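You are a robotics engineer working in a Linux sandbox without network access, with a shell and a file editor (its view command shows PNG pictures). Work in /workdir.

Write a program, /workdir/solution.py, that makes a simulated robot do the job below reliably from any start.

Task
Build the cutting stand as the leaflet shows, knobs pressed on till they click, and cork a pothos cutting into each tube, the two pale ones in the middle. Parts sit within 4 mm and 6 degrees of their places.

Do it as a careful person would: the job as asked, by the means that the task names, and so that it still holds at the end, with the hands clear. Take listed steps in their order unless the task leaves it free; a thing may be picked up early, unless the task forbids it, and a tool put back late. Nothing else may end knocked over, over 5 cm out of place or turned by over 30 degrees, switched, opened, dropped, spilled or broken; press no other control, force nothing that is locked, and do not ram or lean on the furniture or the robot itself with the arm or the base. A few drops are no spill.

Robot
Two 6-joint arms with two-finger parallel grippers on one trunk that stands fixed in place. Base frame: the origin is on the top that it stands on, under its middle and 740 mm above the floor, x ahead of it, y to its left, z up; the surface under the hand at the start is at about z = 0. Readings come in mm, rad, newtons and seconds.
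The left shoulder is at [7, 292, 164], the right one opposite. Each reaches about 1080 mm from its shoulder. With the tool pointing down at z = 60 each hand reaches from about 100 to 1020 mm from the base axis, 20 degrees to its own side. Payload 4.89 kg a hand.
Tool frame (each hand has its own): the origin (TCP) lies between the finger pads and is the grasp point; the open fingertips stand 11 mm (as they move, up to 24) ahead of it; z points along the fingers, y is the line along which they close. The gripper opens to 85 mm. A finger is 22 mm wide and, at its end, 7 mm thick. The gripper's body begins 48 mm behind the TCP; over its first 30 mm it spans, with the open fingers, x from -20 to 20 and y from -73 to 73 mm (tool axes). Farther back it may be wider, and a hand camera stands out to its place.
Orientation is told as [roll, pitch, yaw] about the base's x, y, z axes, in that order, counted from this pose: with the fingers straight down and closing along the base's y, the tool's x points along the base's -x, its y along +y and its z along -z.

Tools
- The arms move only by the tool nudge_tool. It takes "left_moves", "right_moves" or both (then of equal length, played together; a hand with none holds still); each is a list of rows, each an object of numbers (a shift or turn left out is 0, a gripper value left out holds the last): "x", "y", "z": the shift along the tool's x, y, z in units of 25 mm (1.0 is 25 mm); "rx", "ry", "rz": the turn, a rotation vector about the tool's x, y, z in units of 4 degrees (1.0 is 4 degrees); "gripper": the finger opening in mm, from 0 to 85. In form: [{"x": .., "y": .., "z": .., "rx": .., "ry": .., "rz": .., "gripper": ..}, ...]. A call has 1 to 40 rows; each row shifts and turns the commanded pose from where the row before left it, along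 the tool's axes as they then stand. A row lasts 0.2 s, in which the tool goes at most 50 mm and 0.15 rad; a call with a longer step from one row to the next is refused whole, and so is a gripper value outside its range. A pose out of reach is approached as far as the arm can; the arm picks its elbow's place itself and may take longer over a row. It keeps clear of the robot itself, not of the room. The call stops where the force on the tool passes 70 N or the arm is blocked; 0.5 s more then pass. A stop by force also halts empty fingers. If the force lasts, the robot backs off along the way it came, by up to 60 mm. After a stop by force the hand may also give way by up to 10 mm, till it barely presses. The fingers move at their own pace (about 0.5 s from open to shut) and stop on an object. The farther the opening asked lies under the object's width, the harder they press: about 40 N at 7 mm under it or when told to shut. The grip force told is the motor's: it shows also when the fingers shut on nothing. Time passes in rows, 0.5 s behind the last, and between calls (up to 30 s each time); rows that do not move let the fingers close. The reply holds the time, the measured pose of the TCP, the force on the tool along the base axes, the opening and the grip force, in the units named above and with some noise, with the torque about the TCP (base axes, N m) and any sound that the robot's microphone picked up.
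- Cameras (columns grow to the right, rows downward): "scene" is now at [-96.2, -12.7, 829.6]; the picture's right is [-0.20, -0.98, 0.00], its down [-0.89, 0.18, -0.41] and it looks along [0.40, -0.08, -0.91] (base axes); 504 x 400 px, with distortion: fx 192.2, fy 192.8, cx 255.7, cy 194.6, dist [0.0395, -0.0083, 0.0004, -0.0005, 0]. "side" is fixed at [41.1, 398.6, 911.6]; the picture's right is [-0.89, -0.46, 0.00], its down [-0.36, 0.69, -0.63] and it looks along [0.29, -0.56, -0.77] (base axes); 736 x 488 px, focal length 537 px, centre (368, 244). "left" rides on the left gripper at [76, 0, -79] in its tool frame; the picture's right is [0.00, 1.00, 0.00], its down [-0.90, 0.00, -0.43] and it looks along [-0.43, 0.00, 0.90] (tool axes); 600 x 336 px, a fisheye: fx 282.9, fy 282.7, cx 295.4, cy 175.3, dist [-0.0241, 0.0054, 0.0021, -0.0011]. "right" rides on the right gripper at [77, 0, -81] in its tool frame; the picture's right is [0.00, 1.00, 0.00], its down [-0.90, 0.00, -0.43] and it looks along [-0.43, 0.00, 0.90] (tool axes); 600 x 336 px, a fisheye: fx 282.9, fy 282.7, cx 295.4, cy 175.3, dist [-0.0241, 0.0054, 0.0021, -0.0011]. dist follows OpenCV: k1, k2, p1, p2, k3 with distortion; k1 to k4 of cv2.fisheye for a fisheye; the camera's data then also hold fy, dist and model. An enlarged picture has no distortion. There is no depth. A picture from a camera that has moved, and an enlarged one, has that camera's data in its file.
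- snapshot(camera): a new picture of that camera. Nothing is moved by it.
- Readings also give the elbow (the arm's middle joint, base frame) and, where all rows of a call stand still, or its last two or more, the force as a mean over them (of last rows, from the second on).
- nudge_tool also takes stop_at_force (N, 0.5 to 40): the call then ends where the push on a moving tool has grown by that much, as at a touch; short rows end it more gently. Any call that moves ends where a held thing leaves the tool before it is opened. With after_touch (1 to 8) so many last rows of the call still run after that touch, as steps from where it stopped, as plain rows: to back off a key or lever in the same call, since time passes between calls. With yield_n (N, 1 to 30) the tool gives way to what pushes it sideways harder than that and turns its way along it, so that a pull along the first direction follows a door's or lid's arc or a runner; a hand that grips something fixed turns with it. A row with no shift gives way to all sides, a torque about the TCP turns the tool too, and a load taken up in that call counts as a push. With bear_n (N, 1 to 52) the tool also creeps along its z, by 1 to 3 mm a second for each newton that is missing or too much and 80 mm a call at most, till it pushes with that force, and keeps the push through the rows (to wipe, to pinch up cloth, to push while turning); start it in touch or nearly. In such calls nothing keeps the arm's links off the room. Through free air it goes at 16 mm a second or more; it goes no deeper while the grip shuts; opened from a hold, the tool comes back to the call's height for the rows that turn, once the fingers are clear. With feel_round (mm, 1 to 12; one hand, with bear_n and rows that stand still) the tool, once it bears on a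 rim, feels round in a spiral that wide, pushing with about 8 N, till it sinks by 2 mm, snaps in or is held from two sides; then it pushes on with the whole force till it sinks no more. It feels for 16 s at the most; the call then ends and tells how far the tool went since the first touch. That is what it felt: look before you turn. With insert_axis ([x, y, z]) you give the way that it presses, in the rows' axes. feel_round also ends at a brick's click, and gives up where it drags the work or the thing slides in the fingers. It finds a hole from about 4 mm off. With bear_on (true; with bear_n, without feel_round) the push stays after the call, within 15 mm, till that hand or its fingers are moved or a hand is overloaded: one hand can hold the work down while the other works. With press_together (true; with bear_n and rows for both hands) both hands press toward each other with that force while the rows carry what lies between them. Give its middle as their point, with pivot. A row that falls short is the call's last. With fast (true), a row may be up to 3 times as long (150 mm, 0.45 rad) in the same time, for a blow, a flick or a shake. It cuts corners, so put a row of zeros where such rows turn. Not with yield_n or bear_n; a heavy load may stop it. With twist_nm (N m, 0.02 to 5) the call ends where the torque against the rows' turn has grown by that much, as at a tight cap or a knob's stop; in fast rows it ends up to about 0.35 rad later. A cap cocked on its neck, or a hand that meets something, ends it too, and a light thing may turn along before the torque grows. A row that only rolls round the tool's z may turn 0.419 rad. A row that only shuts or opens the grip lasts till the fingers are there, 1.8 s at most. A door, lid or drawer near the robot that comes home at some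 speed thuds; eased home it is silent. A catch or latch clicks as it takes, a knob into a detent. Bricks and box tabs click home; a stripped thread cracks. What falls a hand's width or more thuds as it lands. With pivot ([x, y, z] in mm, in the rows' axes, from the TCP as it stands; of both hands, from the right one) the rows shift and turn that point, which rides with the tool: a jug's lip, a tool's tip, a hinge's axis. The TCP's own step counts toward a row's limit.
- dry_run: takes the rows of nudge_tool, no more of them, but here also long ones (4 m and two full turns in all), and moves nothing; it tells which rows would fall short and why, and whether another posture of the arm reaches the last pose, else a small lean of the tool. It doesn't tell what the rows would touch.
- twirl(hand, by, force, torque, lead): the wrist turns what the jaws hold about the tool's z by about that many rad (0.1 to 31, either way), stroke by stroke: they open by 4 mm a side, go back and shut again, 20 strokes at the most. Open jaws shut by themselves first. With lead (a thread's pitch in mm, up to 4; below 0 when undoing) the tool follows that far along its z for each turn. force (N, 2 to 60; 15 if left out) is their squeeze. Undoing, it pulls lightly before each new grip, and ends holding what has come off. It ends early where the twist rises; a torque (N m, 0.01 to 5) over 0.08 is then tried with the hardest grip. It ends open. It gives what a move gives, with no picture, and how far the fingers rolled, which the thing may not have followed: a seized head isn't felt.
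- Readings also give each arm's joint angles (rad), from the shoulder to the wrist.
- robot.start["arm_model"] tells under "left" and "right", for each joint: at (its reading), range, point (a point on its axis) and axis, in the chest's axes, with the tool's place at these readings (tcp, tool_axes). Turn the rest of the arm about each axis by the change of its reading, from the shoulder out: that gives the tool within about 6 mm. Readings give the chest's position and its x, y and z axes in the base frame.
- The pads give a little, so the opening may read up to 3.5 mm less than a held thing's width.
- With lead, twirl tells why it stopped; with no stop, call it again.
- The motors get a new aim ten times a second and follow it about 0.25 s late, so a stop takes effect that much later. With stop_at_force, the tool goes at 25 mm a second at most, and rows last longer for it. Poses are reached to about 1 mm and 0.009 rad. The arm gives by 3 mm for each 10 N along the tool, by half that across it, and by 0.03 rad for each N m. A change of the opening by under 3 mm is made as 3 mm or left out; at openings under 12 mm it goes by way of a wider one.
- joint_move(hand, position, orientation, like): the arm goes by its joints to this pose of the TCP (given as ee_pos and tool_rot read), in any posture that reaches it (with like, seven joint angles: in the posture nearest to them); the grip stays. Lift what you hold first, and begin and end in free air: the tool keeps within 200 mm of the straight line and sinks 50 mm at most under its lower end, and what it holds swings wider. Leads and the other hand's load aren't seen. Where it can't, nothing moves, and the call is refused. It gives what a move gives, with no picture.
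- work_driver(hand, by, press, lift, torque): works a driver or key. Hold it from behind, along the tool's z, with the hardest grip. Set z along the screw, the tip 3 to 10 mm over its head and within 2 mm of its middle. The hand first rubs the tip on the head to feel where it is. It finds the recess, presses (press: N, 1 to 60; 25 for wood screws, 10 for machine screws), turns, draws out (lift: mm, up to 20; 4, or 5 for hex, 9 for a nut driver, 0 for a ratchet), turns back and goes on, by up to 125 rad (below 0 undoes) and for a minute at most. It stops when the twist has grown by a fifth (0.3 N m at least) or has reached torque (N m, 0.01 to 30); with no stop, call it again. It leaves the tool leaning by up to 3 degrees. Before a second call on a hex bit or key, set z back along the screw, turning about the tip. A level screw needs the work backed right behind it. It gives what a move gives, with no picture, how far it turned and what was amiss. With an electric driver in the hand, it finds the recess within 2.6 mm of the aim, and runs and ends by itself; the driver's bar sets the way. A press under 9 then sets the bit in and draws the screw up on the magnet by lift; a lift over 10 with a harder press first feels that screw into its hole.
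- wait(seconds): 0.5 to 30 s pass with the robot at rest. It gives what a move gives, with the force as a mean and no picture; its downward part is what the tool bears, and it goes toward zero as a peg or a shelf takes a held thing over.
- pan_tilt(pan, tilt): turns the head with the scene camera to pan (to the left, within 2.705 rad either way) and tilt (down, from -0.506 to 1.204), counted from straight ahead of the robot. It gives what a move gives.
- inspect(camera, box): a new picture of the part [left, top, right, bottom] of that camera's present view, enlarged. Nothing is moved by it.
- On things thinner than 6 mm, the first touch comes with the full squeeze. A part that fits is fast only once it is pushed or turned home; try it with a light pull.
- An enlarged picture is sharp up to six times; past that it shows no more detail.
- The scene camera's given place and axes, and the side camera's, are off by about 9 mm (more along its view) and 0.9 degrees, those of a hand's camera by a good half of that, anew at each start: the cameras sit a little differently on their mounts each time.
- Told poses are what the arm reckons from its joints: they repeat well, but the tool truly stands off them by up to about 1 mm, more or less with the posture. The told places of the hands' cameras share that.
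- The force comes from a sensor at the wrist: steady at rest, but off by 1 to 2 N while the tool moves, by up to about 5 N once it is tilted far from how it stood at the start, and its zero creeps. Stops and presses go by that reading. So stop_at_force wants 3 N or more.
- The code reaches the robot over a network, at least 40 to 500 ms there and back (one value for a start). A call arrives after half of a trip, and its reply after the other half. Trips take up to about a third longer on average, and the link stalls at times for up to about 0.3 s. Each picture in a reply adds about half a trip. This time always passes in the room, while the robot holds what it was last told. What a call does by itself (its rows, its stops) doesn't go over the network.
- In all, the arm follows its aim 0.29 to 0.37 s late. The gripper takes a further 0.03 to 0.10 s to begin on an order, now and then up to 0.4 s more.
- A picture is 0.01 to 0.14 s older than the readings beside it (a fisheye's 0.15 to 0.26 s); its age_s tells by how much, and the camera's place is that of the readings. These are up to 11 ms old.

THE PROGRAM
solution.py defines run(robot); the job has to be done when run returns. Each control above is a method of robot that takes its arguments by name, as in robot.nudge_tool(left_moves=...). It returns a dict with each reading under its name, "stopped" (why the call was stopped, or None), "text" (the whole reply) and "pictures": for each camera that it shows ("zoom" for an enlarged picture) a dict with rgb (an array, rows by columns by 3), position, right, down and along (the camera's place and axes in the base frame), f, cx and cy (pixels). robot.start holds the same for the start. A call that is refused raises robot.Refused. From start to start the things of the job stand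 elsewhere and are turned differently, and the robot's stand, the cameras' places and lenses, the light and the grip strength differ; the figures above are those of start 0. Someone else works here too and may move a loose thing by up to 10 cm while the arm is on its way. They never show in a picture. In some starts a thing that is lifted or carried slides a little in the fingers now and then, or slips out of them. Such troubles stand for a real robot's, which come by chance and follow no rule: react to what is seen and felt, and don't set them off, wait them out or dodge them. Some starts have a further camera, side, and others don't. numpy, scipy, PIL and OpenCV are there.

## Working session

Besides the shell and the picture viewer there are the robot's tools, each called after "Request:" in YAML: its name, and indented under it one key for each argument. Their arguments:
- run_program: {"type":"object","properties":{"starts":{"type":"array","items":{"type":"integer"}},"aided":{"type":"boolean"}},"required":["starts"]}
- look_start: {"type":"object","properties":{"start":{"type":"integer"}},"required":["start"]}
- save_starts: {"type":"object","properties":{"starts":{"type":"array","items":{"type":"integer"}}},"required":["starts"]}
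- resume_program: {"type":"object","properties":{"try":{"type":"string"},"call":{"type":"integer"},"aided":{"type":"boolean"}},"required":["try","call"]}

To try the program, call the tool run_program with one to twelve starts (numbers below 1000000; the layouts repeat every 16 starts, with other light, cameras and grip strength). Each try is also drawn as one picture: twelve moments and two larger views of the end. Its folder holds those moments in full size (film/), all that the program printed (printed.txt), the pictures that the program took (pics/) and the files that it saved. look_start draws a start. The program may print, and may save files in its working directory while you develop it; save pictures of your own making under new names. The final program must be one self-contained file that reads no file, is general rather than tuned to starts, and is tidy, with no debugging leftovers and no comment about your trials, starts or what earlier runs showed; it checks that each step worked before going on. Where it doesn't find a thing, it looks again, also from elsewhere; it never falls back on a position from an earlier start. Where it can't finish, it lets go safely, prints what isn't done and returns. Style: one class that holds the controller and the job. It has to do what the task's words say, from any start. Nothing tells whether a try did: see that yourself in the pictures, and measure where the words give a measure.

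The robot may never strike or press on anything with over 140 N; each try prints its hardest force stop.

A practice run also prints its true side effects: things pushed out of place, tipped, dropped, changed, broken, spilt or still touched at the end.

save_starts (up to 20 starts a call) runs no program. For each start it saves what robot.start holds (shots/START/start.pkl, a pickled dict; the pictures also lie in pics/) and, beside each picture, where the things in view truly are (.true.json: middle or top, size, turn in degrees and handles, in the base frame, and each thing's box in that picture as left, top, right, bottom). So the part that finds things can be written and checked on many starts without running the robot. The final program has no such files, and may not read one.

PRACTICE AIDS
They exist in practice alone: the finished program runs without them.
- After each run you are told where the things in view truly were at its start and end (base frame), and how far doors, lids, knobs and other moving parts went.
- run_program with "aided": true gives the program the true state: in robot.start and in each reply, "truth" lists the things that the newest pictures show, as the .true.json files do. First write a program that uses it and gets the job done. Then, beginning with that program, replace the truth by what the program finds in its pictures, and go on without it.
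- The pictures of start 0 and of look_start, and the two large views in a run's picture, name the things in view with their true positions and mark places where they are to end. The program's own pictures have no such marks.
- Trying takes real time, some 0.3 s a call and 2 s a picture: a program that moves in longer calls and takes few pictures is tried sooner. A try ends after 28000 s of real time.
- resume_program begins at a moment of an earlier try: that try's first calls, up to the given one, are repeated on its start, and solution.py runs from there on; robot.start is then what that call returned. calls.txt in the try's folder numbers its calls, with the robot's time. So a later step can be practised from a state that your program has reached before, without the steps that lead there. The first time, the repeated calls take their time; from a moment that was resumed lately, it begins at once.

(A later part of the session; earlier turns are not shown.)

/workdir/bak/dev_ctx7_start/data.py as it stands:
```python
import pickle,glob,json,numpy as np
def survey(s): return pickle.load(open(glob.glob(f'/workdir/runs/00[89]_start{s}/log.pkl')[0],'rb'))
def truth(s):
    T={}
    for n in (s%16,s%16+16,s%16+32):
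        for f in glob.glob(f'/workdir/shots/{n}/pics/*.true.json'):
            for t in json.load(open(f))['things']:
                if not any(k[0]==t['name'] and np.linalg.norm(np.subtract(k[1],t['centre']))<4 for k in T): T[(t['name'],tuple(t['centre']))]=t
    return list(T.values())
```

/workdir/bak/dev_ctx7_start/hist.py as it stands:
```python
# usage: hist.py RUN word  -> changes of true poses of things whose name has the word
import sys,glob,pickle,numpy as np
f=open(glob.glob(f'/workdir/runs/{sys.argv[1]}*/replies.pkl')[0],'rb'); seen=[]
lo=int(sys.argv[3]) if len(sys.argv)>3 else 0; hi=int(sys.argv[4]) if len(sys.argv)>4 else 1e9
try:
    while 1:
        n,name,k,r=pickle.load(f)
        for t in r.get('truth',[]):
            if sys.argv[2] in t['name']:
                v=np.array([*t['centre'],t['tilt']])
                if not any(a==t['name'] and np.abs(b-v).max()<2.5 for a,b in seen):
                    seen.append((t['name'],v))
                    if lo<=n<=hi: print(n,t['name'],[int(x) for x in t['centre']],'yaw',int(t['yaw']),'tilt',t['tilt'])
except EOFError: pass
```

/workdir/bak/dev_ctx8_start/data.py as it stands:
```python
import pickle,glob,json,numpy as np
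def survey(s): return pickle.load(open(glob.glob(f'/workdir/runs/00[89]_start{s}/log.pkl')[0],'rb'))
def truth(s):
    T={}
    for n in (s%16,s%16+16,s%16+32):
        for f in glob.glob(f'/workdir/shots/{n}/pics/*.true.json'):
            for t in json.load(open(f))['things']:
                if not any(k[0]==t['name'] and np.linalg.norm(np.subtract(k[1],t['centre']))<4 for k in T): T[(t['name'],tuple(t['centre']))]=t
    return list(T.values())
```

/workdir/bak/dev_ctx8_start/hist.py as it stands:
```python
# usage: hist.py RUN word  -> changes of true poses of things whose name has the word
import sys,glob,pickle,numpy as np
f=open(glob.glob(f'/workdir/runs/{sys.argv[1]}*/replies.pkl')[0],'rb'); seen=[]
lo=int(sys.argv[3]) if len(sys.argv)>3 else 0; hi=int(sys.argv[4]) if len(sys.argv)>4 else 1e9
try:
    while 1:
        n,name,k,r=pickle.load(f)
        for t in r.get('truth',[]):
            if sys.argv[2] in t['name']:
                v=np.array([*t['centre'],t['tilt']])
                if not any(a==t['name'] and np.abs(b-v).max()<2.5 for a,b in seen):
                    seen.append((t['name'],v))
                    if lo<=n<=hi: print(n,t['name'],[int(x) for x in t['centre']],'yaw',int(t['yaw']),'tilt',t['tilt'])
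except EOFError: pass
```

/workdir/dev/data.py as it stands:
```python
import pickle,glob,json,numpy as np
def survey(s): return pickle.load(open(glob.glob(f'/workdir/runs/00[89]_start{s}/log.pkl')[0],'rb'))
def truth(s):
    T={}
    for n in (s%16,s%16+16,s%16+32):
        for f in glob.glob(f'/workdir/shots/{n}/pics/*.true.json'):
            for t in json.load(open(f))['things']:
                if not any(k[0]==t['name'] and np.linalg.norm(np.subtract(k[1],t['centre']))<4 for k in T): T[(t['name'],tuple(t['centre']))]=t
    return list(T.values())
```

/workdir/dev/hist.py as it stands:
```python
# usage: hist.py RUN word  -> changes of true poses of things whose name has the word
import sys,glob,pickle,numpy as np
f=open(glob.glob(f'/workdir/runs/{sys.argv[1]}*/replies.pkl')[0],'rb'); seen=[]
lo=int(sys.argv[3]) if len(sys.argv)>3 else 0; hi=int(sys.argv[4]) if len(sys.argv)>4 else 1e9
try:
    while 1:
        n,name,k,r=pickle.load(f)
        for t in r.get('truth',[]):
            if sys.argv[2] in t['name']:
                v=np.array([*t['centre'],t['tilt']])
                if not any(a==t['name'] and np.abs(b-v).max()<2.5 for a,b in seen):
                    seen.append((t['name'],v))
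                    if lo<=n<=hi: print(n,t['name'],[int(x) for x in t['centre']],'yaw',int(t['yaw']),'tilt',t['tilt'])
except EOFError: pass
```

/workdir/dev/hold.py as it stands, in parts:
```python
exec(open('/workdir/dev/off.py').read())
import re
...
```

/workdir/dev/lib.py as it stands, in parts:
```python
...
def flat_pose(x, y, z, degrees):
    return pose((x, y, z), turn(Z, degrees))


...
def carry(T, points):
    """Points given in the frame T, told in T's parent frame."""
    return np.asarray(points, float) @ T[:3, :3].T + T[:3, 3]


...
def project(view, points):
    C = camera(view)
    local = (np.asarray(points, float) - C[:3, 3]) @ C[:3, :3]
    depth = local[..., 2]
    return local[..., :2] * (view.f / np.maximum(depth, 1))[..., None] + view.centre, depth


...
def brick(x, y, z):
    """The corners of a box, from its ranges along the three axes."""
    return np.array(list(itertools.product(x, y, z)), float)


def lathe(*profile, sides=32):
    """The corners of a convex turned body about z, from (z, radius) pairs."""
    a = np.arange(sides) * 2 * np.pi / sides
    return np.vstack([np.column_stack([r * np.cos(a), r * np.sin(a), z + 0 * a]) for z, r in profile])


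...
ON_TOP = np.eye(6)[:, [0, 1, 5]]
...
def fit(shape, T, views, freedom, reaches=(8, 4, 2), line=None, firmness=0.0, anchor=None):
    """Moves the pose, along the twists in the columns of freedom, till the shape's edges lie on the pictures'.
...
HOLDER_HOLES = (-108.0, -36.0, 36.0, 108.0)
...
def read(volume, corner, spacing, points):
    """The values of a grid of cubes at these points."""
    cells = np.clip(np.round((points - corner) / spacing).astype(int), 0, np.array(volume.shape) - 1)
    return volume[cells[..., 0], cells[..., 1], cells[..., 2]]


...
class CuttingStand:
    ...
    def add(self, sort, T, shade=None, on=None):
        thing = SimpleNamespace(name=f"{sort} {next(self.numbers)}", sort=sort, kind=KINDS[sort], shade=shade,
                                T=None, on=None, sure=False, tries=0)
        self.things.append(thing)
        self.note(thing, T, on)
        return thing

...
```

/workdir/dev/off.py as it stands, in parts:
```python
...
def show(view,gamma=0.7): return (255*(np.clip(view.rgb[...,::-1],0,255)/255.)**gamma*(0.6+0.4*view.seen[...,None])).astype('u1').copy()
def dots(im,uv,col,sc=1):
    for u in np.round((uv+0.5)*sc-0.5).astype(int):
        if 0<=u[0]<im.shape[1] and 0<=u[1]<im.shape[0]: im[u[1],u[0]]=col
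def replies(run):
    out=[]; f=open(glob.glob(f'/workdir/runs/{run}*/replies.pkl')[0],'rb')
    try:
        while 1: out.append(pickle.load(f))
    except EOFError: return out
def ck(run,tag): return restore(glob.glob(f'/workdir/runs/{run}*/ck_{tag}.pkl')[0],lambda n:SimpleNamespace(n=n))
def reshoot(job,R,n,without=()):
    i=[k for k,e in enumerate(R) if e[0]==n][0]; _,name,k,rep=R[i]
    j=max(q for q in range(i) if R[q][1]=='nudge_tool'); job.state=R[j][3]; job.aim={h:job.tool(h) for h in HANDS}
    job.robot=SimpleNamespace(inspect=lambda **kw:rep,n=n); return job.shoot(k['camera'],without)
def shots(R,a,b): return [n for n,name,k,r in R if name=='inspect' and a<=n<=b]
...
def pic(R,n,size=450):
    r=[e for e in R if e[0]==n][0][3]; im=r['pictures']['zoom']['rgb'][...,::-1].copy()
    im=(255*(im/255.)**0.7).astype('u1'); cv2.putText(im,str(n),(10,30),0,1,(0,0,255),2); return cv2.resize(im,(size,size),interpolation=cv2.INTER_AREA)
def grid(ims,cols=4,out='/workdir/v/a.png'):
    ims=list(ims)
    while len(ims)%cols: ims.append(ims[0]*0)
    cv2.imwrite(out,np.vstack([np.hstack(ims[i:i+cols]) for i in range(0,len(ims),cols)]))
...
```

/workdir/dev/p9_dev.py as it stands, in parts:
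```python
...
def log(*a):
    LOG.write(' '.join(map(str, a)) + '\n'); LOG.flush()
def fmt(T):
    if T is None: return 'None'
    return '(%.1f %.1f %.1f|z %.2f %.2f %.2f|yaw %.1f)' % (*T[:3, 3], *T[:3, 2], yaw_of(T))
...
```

```bash
cd /workdir; cat > dev/lg.sh <<'E'
#!/bin/bash
# short log of a run: lg.sh NNN[_startS] [from-pattern]; env W = width, ALL=1 keeps the calls and small checks
f=/workdir/runs/$1/log.txt; [ -f $f ] || f=$(ls /workdir/runs/$1*/log.txt | head -1)
if [ -n "$2" ]; then sed -n "/$2/,\$p" $f; else cat $f; fi | grep -v -e HOLD -e CHECKPOINT -e '^DONE' | grep -v -E '^   #[0-9]+ . [0-9]+ \{[^}]*\} \[[^]]*\] F \[[^]]*\] w [0-9.]+ [0-9.]+ *$' | sed -E 's/stopped in row/row/; s/the commanded pose is now the measured one//; s/\|yaw [-0-9.]+//g; s/np.float(64|32)//g; s/ +/ /g; s/cutting /c/g' | if [ -n "$ALL" ]; then cat; else grep -v -E '^ #.*(FORCE|snap)|^ #[0-9]+ . [0-9]+ \{.stop_at_force|track|left to go|touch|pressed|in place|bore|^ knob \[|corked|follow rack|reach (tube|knob)|STEP [2-8]$'; fi | cut -c1-${W:-170}
E
sed -i "s#glob.glob(f'/workdir/runs/{run}\*/replies.pkl')\[0\]#sorted(glob.glob(f'/workdir/runs/{run}*/replies.pkl'))[0]#; s#glob.glob(f'/workdir/runs/{run}\*/ck_{tag}.pkl')\[0\]#sorted(glob.glob(f'/workdir/runs/{run}*/ck_{tag}.pkl'))[0]#" dev/off.py; sed -i "s#glob.glob(f'/workdir/runs/{sys.argv\[1\]}\*/replies.pkl')\[0\]#sorted(glob.glob(f'/workdir/runs/{sys.argv[1]}*/replies.pkl'))[0]#" dev/hist.py; dev/lg.sh 032_start1 | head -130
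```

```text
 holder first (352.0 -322.0 0.0|z 0.00 0.00 1.00)
 discover upright [(0.91, '(467.0 -125.9 9.0|z -0.20 -0.98 0.00)'), (0.8, '(459.6 28.9 9.0|z -0.07 1.00 0.00)'), (0.46, '(758.4 -631.9 16.6|z -0.75 0.66 -0.00)'), (0.27, 
 discover knob [(0.88, '(154.1 42.0 0.0|z 0.00 0.00 1.00)'), (0.87, '(99.6 106.0 0.0|z 0.00 0.00 1.00)'), (0.31, '(455.5 -325.4 0.0|z 0.00 0.00 1.00)'), (0.0, '(553.9 -27
 discover c[(0.92, '(221.7 -371.6 13.9|z -0.77 0.63 0.08)'), (0.74, '(296.9 -259.7 14.6|z 0.98 -0.16 0.13)'), (0.61, '(569.9 -304.3 13.0|z -0.68 0.73 0.12)'), (0.59, '(46
 examine c13 (297.0 -259.7 14.4|z 0.98 -0.16 0.13) 0.97 [0.2 0.3]
 examine c14 (569.9 -304.0 12.8|z -0.67 0.73 0.12) 0.97 [0.3 0.1]
 * holder 0 (352.7 -320.7 0.0|z 0.00 0.00 1.00) 
 * rack 1 (291.8 184.4 0.0|z 0.00 0.00 1.00) 
 * plinth 2 (358.9 -61.0 0.0|z 0.00 0.00 1.00) 
 * rail 7 (227.4 -69.8 0.0|z 0.00 0.00 1.00) 
 * upright 8 (467.0 -125.9 9.0|z -0.20 -0.98 0.00) 
 * upright 9 (459.6 28.9 9.0|z -0.07 1.00 0.00) 
 * knob 10 (154.1 42.0 0.0|z 0.00 0.00 1.00) 
 * knob 11 (99.6 106.0 0.0|z 0.00 0.00 1.00) 
 * c12 pale (221.7 -371.6 13.9|z -0.77 0.63 0.08) 
 * c13 dark (297.0 -259.7 14.4|z 0.98 -0.16 0.13) 
 * c14 dark (569.9 -304.0 12.8|z -0.67 0.73 0.12) 
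 * c15 pale (460.9 -320.4 100.9|z 0.00 0.00 1.00) holder 0
 examine c13 (297.3 -259.7 14.1|z 0.98 -0.16 0.14) 0.94 [0.4 0.4]
ASIDE c13 None
SHOVE 3 -1.22 [ 18. -30. 0.]
 reach holder 0 left w 50 72 tilt 0 (352.7 -320.7 111.1|z 0.00 0.00 -1.00) score -1.22 [ 18. -30. 0.]
 follow holder 0 (353.5 -318.2 0.0|z 0.00 0.00 1.00) 0.77 [2.6 0.4]
 examine c13 (297.2 -259.7 14.2|z 0.98 -0.16 0.13) 0.96 [0.1 0.2]
ASIDE c13 None
SHOVE 3 -1.23 [ 18. -30. 0.]
 reach holder 0 right w 50 72 tilt 0 (353.5 -318.2 111.1|z 0.00 0.00 -1.00) score -1.23 [ 18. -30. 0.]
 follow holder 0 (353.0 -316.4 0.0|z 0.00 0.00 1.00) 0.71 [1.9 0.2]
 examine c13 (296.8 -259.0 14.3|z 0.98 -0.15 0.13) 0.96 [0.9 0.5]
ASIDE c13 None
SHOVE 7 -0.88 [ 57. -32. 0.]
 reach holder 0 left w 50 72 tilt 0 (281.1 -317.4 111.1|z 0.00 0.00 -1.00) score -0.88 [ 57. -32. 0.]
 follow holder 0 (353.6 -316.6 0.0|z 0.00 0.00 1.00) 0.67 [0.5 0.4]
 examine c13 (297.0 -258.7 14.5|z 0.98 -0.15 0.13) 0.95 [0.4 0.1]
ASIDE c13 None
SHOVE 7 -0.9 [ 57. -32. 0.]
 reach holder 0 right w 50 72 tilt 0 (281.6 -317.1 111.1|z 0.00 0.00 -1.00) score -0.9 [ 57. -32. 0.]
 follow holder 0 (352.5 -317.7 0.0|z 0.00 0.00 1.00) 0.84 [1.5 0.4]
 examine c13 (296.6 -258.8 14.1|z 0.98 -0.15 0.13) 0.95 [0.6 0.1]
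ASIDE c13 None
RAKE c13 -1.67 [-25. 65. 0.] [ 1. 33. 27.]
 reach c13 right w 3 3 tilt 102 (312.9 -281.6 37.4|z 0.22 -0.57 -0.79) score -1.67 [-25. 65. 0.]
 examine c13 (293.2 -255.1 14.7|z 0.97 -0.19 0.14) 0.91 [3.7 2.6]
ASIDE c13 None
RAKE c13 -0.97 [-22. 66. 0.] [ 1. 33. 27.]
 reach c13 left w 3 3 tilt 101 (308.4 -278.6 38.1|z 0.20 -0.58 -0.79) score -0.97 [-22. 66. 0.]
 examine c13 (291.5 -241.4 13.9|z 0.93 -0.35 0.13) 0.9 [2. 0.3]
ASIDE c13 -1.15
 reach c13 right w 27 36.0 tilt 105 (293.7 -237.1 32.1|z 0.27 -0.37 -0.89) score -1.15 [ 0. 0. 60.]
 #169 r 1 {} [294.4, -238.0, 32.0] F [-0.1, -2.0, 0.3] w 25.3 3.7 row 1 (right hand): the held thing left the tool; 
 set down c13 (120.0 -110.0 17.0|z -0.00 -0.99 0.12)
STEP 0
 examine upright 9 (459.8 28.4 9.0|z -0.07 1.00 0.00) 0.97 [0.5 0.1]
 reach upright 9 left w 36 58 tilt 60 (455.7 91.3 28.1|z 0.03 -0.50 -0.87) score 3.15 [ 0. 0. 60.]
 seated upright 9 1 0.88 [ 0.1 1.1 0.2 -1.3 -0.1 0. ]
STEP 1
 examine upright 8 (466.5 -125.5 9.0|z -0.20 -0.98 0.00) 0.92 [0.6 0.2]
ASIDE upright 8 1.39
 reach upright 8 right w 36 58 tilt 90 (456.4 -176.5 25.6|z 0.00 -0.00 -1.00) score 1.39 [ 0. 0. 60.]
 #205 r 5 {} [455.4, -177.4, 75.1] F [0.6, -0.6, -0.3] w 28.0 0.1 row 5 (right hand): the held thing left the tool; 
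 FORGET upright 8 [ 456. -177. 0.]
 search upright [ 462. -170. 18.]
 discover upright [(0.96, '(465.6 -126.4 9.0|z -0.20 -0.98 0.00)'), (0.43, '(331.0 -222.0 20.4|z -0.03 1.00 0.02)'), (0.24, '(400.4 -289.5 18.0|z -1.00 -0.05 0.00)'), (0.
 examine upright 19 (465.4 -126.0 9.0|z -0.20 -0.98 0.00) 0.98 [0.4 0.3]
ASIDE upright 19 1.16
 reach upright 19 right w 36 45.0 tilt 90 (455.1 -177.0 25.6|z -0.00 0.00 -1.00) score 1.16 [ 0. 0. 60.]
 set down upright 19 (420.0 -470.0 9.0|z 1.00 0.00 0.00)
 examine upright 19 (419.9 -469.7 9.0|z 1.00 0.00 0.00) 0.94 [0.3 0.2]
 reach upright 19 right w 36 58 tilt 60 (496.9 -469.4 28.1|z -0.50 -0.00 -0.87) score 3.86 [ 0. 0. 60.]
 seated upright 19 1 0.81 [-0.2 -0.3 0.4 0.2 -0.2 -0. ]
 examine rail 7 (230.5 -71.6 0.0|z 0.00 0.00 1.00) 0.51 [3.6 0.8]
 reach rail 7 right w 46 68 tilt 0 (230.5 -71.6 24.3|z 0.00 0.00 -1.00) score 4.0 [ 0. 0. 60.]
 follow plinth 2 (359.4 -60.8 0.0|z 0.00 0.00 1.00) 0.91 [0.5 0.1]
 see hold 3 0.38 [ 0.8 0.3 -1.5 0.1 12. 0.1] [(0.24, 5), (0.14, 10), (0.38, 12), (0.22, 29), (0.24, 25), (0.07, 48), (0.23, 45), (0.13, 61), (0.26, 58), (0.1, 73), (0.18,
 follow plinth 2 (359.2 -60.6 0.0|z 0.00 0.00 1.00) 0.95 [0.3 0. ]
 see hold 3 0.39 [ 1.3 -0.5 -0. -0.4 12.2 0.2] [(0.15, 2), (0.09, 14), (0.39, 12), (0.08, 28), (0.14, 24), (0.06, 43), (0.21, 43), (0.08, 59), (0.11, 60), (0.11, 74), (0.
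 follow plinth 2 (359.2 -60.8 0.0|z 0.00 0.00 1.00) 0.98 [0.2 0.1]
 set down rail 7 (240.0 -80.0 8.0|z 0.00 0.00 1.00)
 examine rail 7 (240.5 -80.0 2.2|z 0.00 0.02 1.00) 0.5 [5.8 1.2]
 reach rail 7 left w 46 68 tilt 0 (240.5 -79.5 26.5|z -0.00 -0.02 -1.00) score 3.99 [ 0. 0. 60.]
 follow plinth 2 (358.3 -60.2 0.0|z 0.00 0.00 1.00) 0.98 [1.1 0.1]
 see hold 3 0.27 [-0.1 1. -5.5 -1.9 11.6 1.1] [(0.21, 6), (0.09, 12), (0.27, 12), (0.06, 26), (0.14, 24), (0.06, 43), (0.15, 43), (0.12, 58), (0.18, 57), (0.07, 79), (0.1
 follow plinth 2 (358.5 -60.4 0.0|z 0.00 0.00 1.00) 0.93 [0.3 0.1]
 see hold 3 0.31 [-0.2 1.4 -4.8 -2. 11.7 1.2] [(0.21, 4), (0.15, 12), (0.31, 12), (0.06, 26), (0.14, 27), (0.07, 44), (0.21, 43), (0.1, 57), (0.2, 57), (0.09, 79), (0.07,
 follow plinth 2 (358.5 -60.3 0.0|z 0.00 0.00 1.00) 0.92 [0.1 0. ]
 set down rail 7 (480.0 250.0 0.0|z 0.00 0.00 1.00)
 examine rail 7 (480.1 250.2 0.0|z 0.00 0.00 1.00) 0.42 [0.2 0. ]
 FORGET rail 7 [480. 250. 0.]
 discover rail [(0.86, '(441.4 250.2 0.0|z 0.00 0.00 1.00)'), (0.68, '(375.4 250.2 0.0|z 0.00 0.00 1.00)'), (0.56, '(507.4 250.2 0.0|z 0.00 0.00 1.00)'), (0.47, '(573.4 2
 examine rail 21 (441.3 250.3 0.0|z 0.00 0.00 1.00) 0.94 [0.2 0.1]
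 reach rail 21 right w 46 68 tilt 15 (446.9 250.3 26.4|z -0.26 -0.00 -0.97) score 3.61 [ 0. 0. 60.]
 seated rail 21 1 0.69 [0.1 0.6 0.6 0. 0.1 0.1]
 examine knob 10 (154.5 42.0 -0.0|z 0.00 0.00 1.00) 0.81 [0.4 0.1]
 #394 r 5 {} [153.5, 40.4, 80.5] F [-0.3, -0.4, -0.3] w 16.0 0.0 row 5 (right hand): the held thing left the tool; 
 FORGET knob 10 [154. 40. 0.]
 search knob [166. 40. 18.]
 discover knob [(0.8, '(154.5 40.4 0.0|z 0.00 0.00 1.00)'), (0.77, '(100.3 105.8 0.1|z 0.00 0.00 1.00)'), (0.17, '(108.6 66.4 28.0|z 0.00 0.00 1.00)'), (0.14, '(106.3 100
 examine knob 23 (154.1 40.6 -0.0|z 0.00 0.00 1.00) 0.77 [0.5 0.1]
 examine knob 11 (100.4 106.0 -0.0|z 0.00 0.00 1.00) 0.74 [0.8 0.1]
STEP 9
 examine c13 (122.4 -110.1 13.2|z 0.02 -0.99 0.13) 0.91 [4.5 1.1]
 reach c13 left w 27 49 tilt 68 (122.6 -121.4 27.1|z -0.00 0.25 -0.97) score 3.74 [ 0. 0. 60.]
 see hold 3 0.84 [ 0.3 0.1 -0.8 0. 0.5 -0. ] [(0.84, 0), (0.68, 7), (0.5, 9), (0.01, 28), (0.03, 28), (0.01, 44), (0.04, 44), (0.01, 60), (0.1, 60), (0.01, 78), (0.09, 78
 seated c13 1 0.8 [ 2.3 -1. -0.1 0. 0. 0. ]
STEP 10
 examine c15 (460.7 -317.7 100.1|z 0.00 0.00 1.00) 0.86 [0.8 4.9]
ASIDE c15 None
 examine c12 (222.3 -371.9 13.3|z -0.77 0.63 0.09) 0.96 [0.9 0.6]
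ASIDE c12 None
RAKE c12 -1.44 [ -7. -44. 0.] [-8. 33. 93.]
 reach c12 left w 3 3 tilt 75 (171.9 -279.1 37.1|z -0.06 -0.34 -0.94) score -1.44 [ -7. -44. 0.]
 examine c15 (460.8 -317.8 99.7|z 0.00 0.00 1.00) 0.86 [0.4 5.2]
ASIDE c15 None
ASIDE c15 None
ASIDE c15 None
ASIDE c15 None
ASIDE c15 None
ASIDE c15 None
ASIDE c15 None
ASIDE c15 None
ASIDE c15 None
ASIDE c15 None
ASIDE c15 None
ASIDE c15 None
STEP 11
ASIDE c15 None
ASIDE c15 None
ASIDE c15 None
ASIDE c15 None
ASIDE c15 None
```

```bash
cd /workdir; for s in 1 0 15; do echo == $s; grep -A9 SHOVE runs/032_start$s/log.txt | grep -E '^   #|SHOVE|follow' | sed -E 's/\|yaw [-0-9.]+//g; s/ +/ /g' | cut -c1-150 | head -24; done; python3 dev/hist.py 032_start1 'cutting holder'; python3 dev/hist.py 032_start1 'rail'
```

```text
== 1
SHOVE 3 -1.22 [ 18. -30. 0.]
 follow holder 0 (353.5 -318.2 0.0|z 0.00 0.00 1.00) 0.77 [2.6 0.4]
SHOVE 3 -1.23 [ 18. -30. 0.]
 #86 r 10 {'stop_at_force': 10} [352.0, -317.7, 110.7] F [-0.1, -0.4, 0.7] w 72.0 0.2 
 #87 r 1 {} [352.1, -318.0, 110.9] F [-0.2, -1.0, 0.8] w 45.1 0.0 
 #89 r 1 {} [352.1, -318.0, 110.9] F [-0.3, -0.7, 0.8] w 72.0 0.0 
 follow holder 0 (353.0 -316.4 0.0|z 0.00 0.00 1.00) 0.71 [1.9 0.2]
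SHOVE 7 -0.88 [ 57. -32. 0.]
 #104 l 10 {'stop_at_force': 10} [281.8, -317.4, 112.2] F [-0.1, -0.7, 0.3] w 72.3 0.2 
 #105 l 1 {} [281.8, -317.4, 112.1] F [-0.2, -0.8, 0.4] w 45.1 0.1 
 #107 l 1 {} [281.8, -317.4, 112.2] F [-0.2, -0.8, -0.2] w 72.3 0.0 
 follow holder 0 (353.6 -316.6 0.0|z 0.00 0.00 1.00) 0.67 [0.5 0.4]
SHOVE 7 -0.9 [ 57. -32. 0.]
 #122 r 10 {'stop_at_force': 10} [280.9, -317.2, 110.4] F [-0.2, -0.5, 1.0] w 72.0 0.2 
 #123 r 1 {} [280.9, -317.2, 110.4] F [-0.3, -0.4, 0.9] w 45.1 0.0 
 #125 r 1 {} [280.9, -317.2, 110.4] F [-0.3, -0.5, 0.9] w 72.0 0.1 
 follow holder 0 (352.5 -317.7 0.0|z 0.00 0.00 1.00) 0.84 [1.5 0.4]
== 0
SHOVE 0 None None
 #397 r 10 {'stop_at_force': 5} [185.2, -308.9, 129.0] F [0.3, -1.6, 1.5] w 2.7 0.1 
 #398 r 18 {'stop_at_force': 4} [197.7, -377.4, 128.4] F [0.1, -0.7, 1.1] w 2.7 0.0 heard: thud
 #399 r 1 {} [197.5, -377.4, 128.3] F [0.0, -0.7, 1.0] w 2.7 0.0 
== 15
SHOVE 4 2.31 [140. 0. 0.]
 follow holder 0 (355.1 -319.9 0.0|z 0.00 0.00 1.00) 0.91 [2.4 0.2]
SHOVE 4 2.4 [140. 1. 0.]
 #474 r 10 {'stop_at_force': 10} [282.9, -320.9, 111.1] F [-1.3, 0.5, 0.3] w 72.4 0.1 
 #475 r 1 {} [282.9, -320.9, 111.1] F [-1.0, 0.4, 0.0] w 45.1 0.0 
 #477 r 1 {} [282.9, -320.8, 111.1] F [-1.0, 0.9, 0.0] w 72.4 0.2 
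 follow holder 0 (353.4 -320.5 0.0|z 0.00 0.00 1.00) 0.84 [1.8 0.2]
SHOVE 4 2.34 [140. 1. 0.]
 #492 l 10 {'stop_at_force': 10} [280.6, -321.1, 111.0] F [0.7, 1.1, 1.0] w 71.9 0.1 
 #493 l 1 {} [280.6, -321.1, 111.1] F [0.4, 0.7, 1.1] w 44.9 0.1 
 #495 l 1 {} [280.6, -321.1, 111.1] F [0.4, 0.4, 1.3] w 71.9 0.0 
 follow holder 0 (354.7 -320.1 0.0|z 0.00 0.00 1.00) 0.72 [1.4 0.6]
SHOVE 5 2.35 [140. 3. 0.]
 #511 l 10 {'stop_at_force': 10} [427.9, -317.5, 109.8] F [0.0, 0.8, 1.1] w 71.9 0.1 
 #512 l 1 {} [427.9, -317.5, 109.8] F [-0.2, 0.4, 1.6] w 45.1 0.0 
 #514 l 28 {'stop_at_force': 10} [568.0, -313.9, 109.9] F [-0.7, 0.5, 1.1] w 44.9 0.0 
 #515 l 1 {} [567.6, -314.2, 110.3] F [-0.7, 0.0, 0.9] w 71.9 0.0 
 follow holder 0 (496.1 -316.4 0.0|z 0.00 0.00 1.00) 0.39 [1. 0.1]
SHOVE 3 2.16 [-113. -4. -0.]
 #611 l 11 {'stop_at_force': 10} [428.3, -318.3, 111.3] F [-0.3, 0.2, 1.2] w 72.4 0.1 
 #612 l 1 {} [428.5, -318.2, 111.4] F [0.2, 0.4, 1.2] w 45.1 0.1 
 #614 l 1 {} [428.5, -318.2, 111.3] F [-0.1, 0.3, 1.1] w 72.4 0.1 
 follow holder 0 (361.3 -322.0 0.0|z 0.00 0.00 1.00) 0.66 [6.2 1.6]
SHOVE 3 2.09 [-71. -2. -0.]
1 cutting holder [354, -320, 51] yaw -90 tilt 0
1 tube rail [229, -70, 8] yaw -89 tilt 0
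140 tube rail [229, -63, 8] yaw -89 tilt 0
153 tube rail [232, -36, 8] yaw -90 tilt 0
254 tube rail [231, -36, 67] yaw -90 tilt 0
255 tube rail [359, -25, 160] yaw -89 tilt 0
257 tube rail [359, -24, 150] yaw -89 tilt 0
258 tube rail [359, -25, 121] yaw -89 tilt 13
259 tube rail [359, -26, 169] yaw -89 tilt 12
260 tube rail [177, -243, 570] yaw 17 tilt 12
266 tube rail [361, -95, 169] yaw 92 tilt 12
273 tube rail [361, -96, 151] yaw 92 tilt 0
274 tube rail [361, -96, 121] yaw 92 tilt 13
276 tube rail [180, -241, 579] yaw 17 tilt 24
292 tube rail [183, -243, 583] yaw 17 tilt 37
298 tube rail [240, -117, 69] yaw 90 tilt 13
299 tube rail [241, -118, 17] yaw 90 tilt 3
300 tube rail [241, -118, 12] yaw 90 tilt 1
312 tube rail [240, -118, 71] yaw 90 tilt 1
313 tube rail [361, -98, 161] yaw 92 tilt 0
318 tube rail [265, 378, 570] yaw 29 tilt 9
324 tube rail [357, -23, 168] yaw -88 tilt 9
331 tube rail [357, -23, 159] yaw -88 tilt 9
334 tube rail [265, 382, 565] yaw 29 tilt 11
337 tube rail [264, 379, 570] yaw 29 tilt 12
357 tube rail [444, 250, 63] yaw 0 tilt 12
358 tube rail [443, 250, 8] yaw 0 tilt 0
375 tube rail [442, 249, 67] yaw 0 tilt 0
376 tube rail [359, -61, 160] yaw 92 tilt 0
378 tube rail [359, -61, 151] yaw 92 tilt 0
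379 tube rail [359, -60, 121] yaw 92 tilt 0
```

View /workdir/runs/032_start1/film.png

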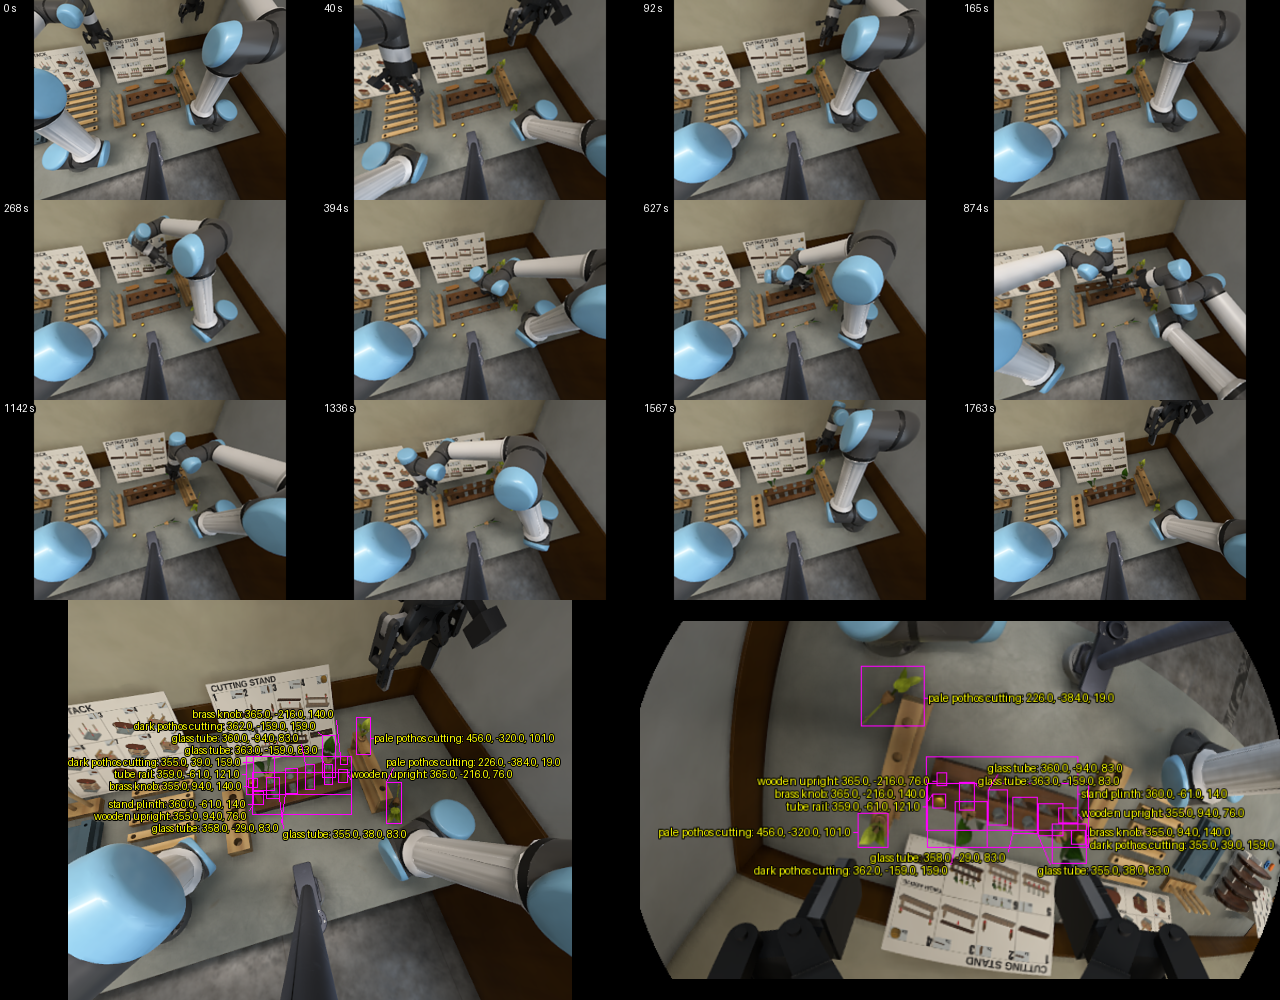

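```bash
cd /workdir; cat > /tmp/t.py <<'E'
exec(open('/workdir/dev/off.py').read())
R=replies('032_start1')
seen=set()
for e in R:
    for t in e[3].get('truth',[]):
        if t['name'] not in seen and ('holder' in t['name']): seen.add(t['name']); print(e[0],t)
grid([pic(R,n) for n in shots(R,60,125)][:12],4)
E
python3 /tmp/t.py; python3 dev/hist.py 032_start15 'cutting holder'; grep -h -A1 'reach rail' runs/0{27,29,30,31,32}*/log.txt | grep 'in place' | tr '\n' ' '; echo;  grep -h 'examine rail' runs/0{27,29,30,31,32}*/log.txt | sed -E 's/.*\) //' | tr '\n' ' '; echo;  grep -h 'follow holder' runs/032*/log.txt | sed -E 's/.*\) //' | tr '\n' ' '
```

```text
1 {'name': 'cutting holder', 'centre': [354.0, -320.0, 51.0], 'size': [70.0, 300.0, 102.0], 'yaw': -90.0, 'tilt': 0, 'foot_top_z': [0.0, 102.0]}
10 {'name': 'tube holder', 'centre': [293.0, 184.0, 21.0], 'size': [70.0, 230.0, 42.0], 'yaw': -90.0, 'tilt': 0, 'foot_top_z': [0.0, 42.0]}
1 cutting holder [354, -320, 51] yaw -90 tilt 0
539 cutting holder [361, -321, 51] yaw -88 tilt 0
  in place 0.9   in place 0.97   in place 0.94   in place 0.91   in place 0.94   in place 0.84   in place 0.43   in place 0.47   in place 0.98   in place 1.0 
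1.0 [0.7 0. ] 1.0 [0.3 0. ] 1.0 [0.3 0. ] 1.0 [0.9 0. ] 0.99 [0.1 0. ] 1.0 [1.1 0.1] 0.51 [3.6 0.8] 0.5 [5.8 1.2] 0.42 [0.2 0. ] 0.94 [0.2 0.1] 0.99 [0.6 0. ] 
0.77 [2.6 0.4] 0.71 [1.9 0.2] 0.67 [0.5 0.4] 0.84 [1.5 0.4] 0.91 [2.4 0.2] 0.84 [1.8 0.2] 0.72 [1.4 0.6] 0.39 [1.  0.1] 0.66 [6.2 1.6] 0.84 [0.2 0.4] 0.81 [1.3 0.2] 0.85 [0.2 0.1] 
```

View /workdir/v/a.png

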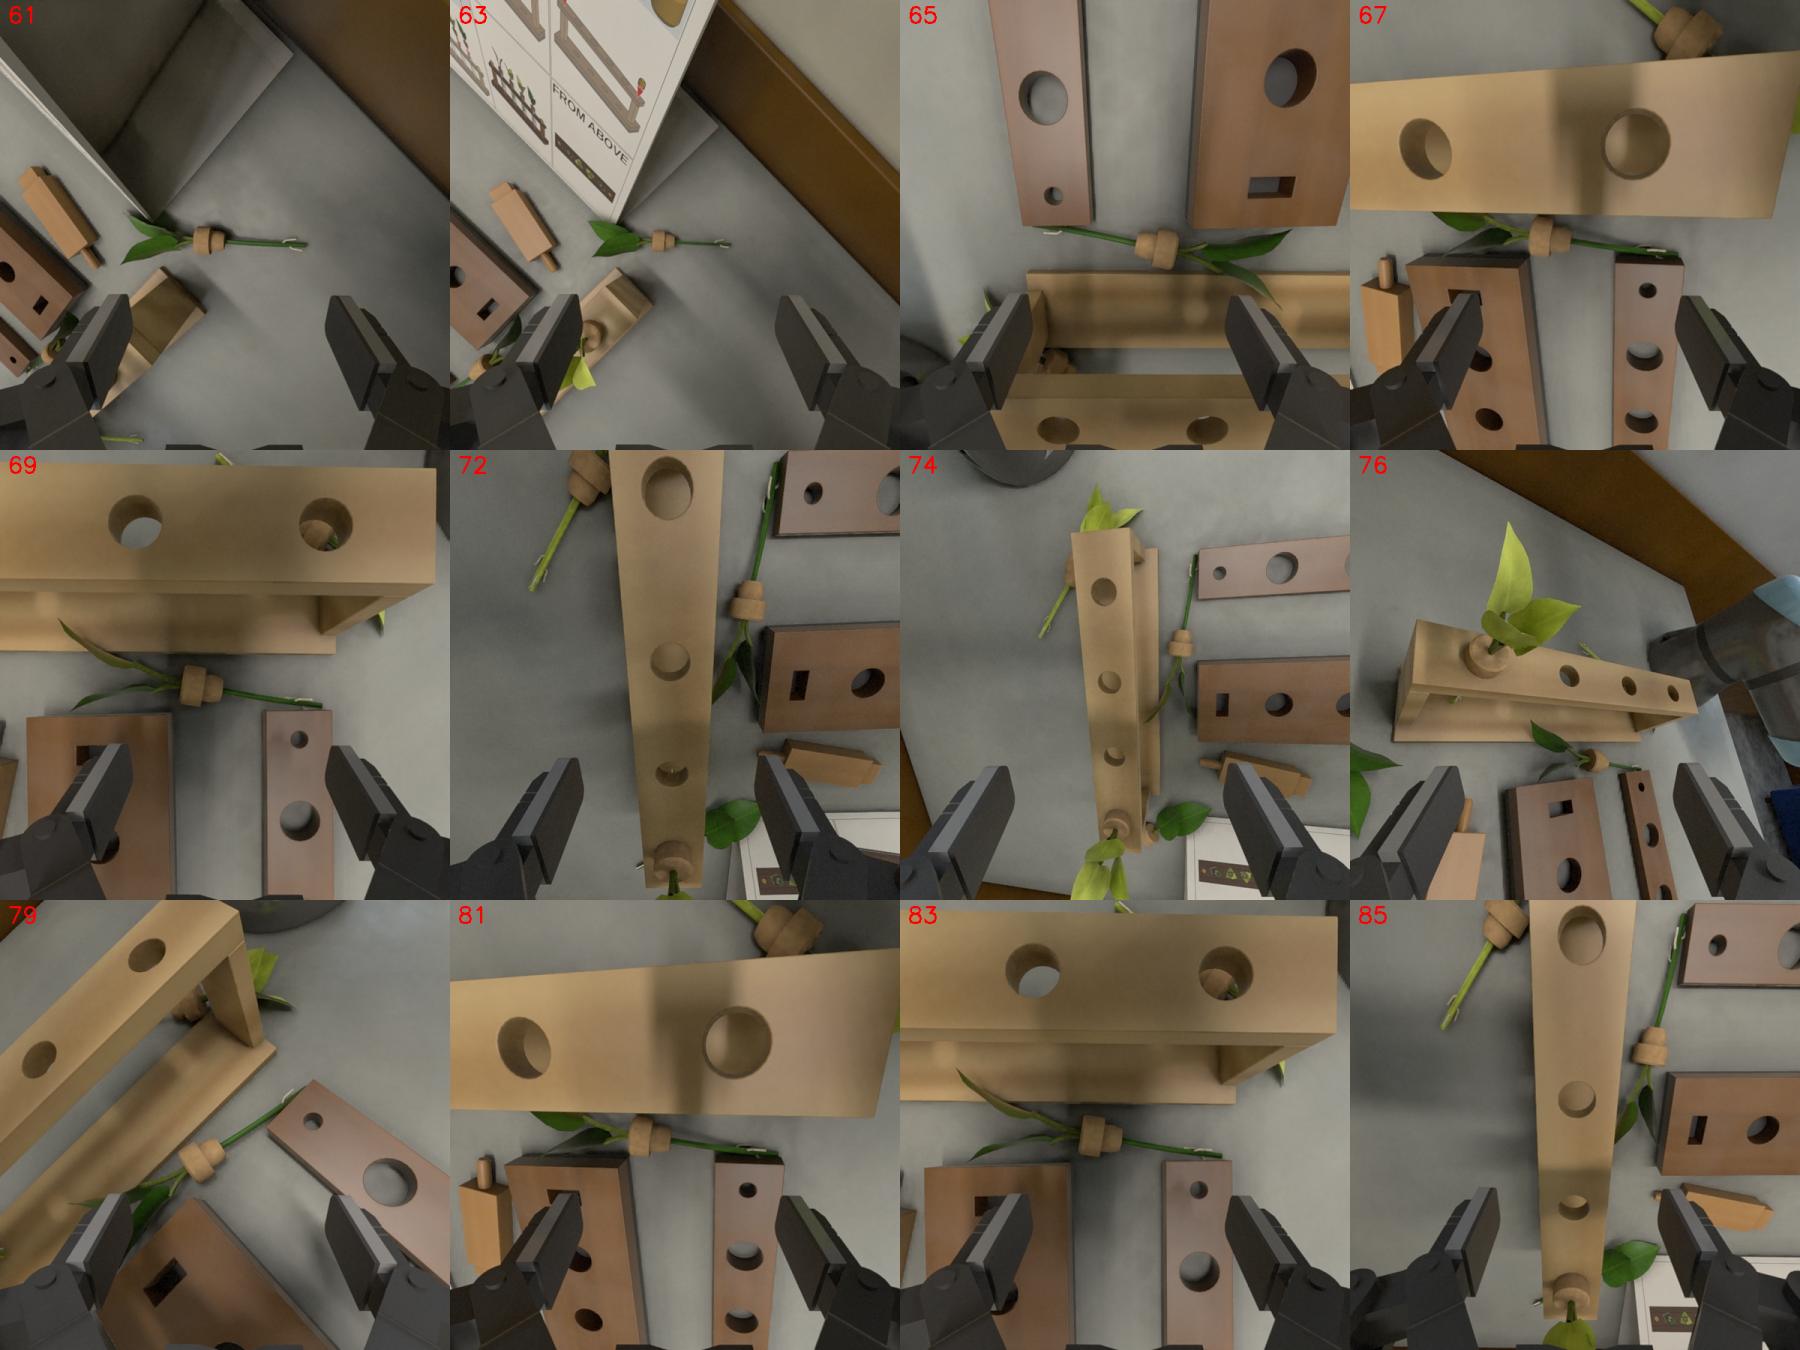

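```bash
cd /workdir; cat > /tmp/t.py <<'E'
exec(open('/workdir/dev/off.py').read())
R=replies('032_start1'); job=ck('032_start1','stock')
V=[reshoot(job,R,n,['holder 0']) for n in (69,72,74,76,79,81,83,85)]
def shape(w,t=10,e=12,b=8): return SimpleNamespace(tint='pine',solids=[brick((-150,150),(-w/2,w/2),(102-t,102)),brick((-150,150),(-35,35),(0,b)),brick((-150,-150+e),(-w/2,w/2),(b,102-t)),brick((150-e,150),(-w/2,w/2),(b,102-t))])
T0=flat_pose(354,-320,0,0)
for w in (36,38,40,42,44,46,50):
    T,s=fit(shape(w),T0,V,ON_TOP,(5,3,2),firmness=1.5); print(w,round(s,2),fmt(T))
for t in (8,10,12,14):
    T,s=fit(shape(40,t),T0,V,ON_TOP,(5,3,2),firmness=1.5); print('t',t,round(s,2),fmt(T))
T,s=fit(shape(40),T0,V,ON_TOP,(5,3,2),firmness=1.5)
ims=[]
for v in V[:1]+V[2:5]:
    im=show(v)
    for so in shape(40).solids:
        P=carry(T,so)
        for i in range(8):
            for j in range(i):
                if np.sum(np.abs(so[i]-so[j])>1e-6)==1: dots(im,project(v,np.linspace(P[i],P[j],90))[0],(0,0,255))
    for x in HOLDER_HOLES: dots(im,project(v,carry(T,lathe((102,10))+x*X))[0],(255,0,0))
    ims.append(im)
grid(ims,2)
E
python3 /tmp/t.py
```

```text
36 0.22 (353.0 -322.0 0.0|z 0.00 0.00 1.00|yaw -0.1)
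38 0.41 (353.1 -322.6 0.0|z 0.00 0.00 1.00|yaw 0.2)
40 0.52 (353.1 -321.4 0.0|z 0.00 0.00 1.00|yaw 0.2)
42 0.66 (353.1 -320.5 0.0|z 0.00 0.00 1.00|yaw 0.2)
44 0.91 (353.3 -319.8 0.0|z 0.00 0.00 1.00|yaw 0.0)
46 0.67 (353.3 -319.5 0.0|z 0.00 0.00 1.00|yaw 0.4)
50 0.45 (353.4 -318.6 0.0|z 0.00 0.00 1.00|yaw 1.0)
t 8 0.52 (353.1 -321.4 0.0|z 0.00 0.00 1.00|yaw 0.2)
t 10 0.52 (353.1 -321.4 0.0|z 0.00 0.00 1.00|yaw 0.2)
t 12 0.52 (353.1 -321.4 0.0|z 0.00 0.00 1.00|yaw 0.2)
t 14 0.53 (353.1 -321.4 0.0|z 0.00 0.00 1.00|yaw 0.3)
```

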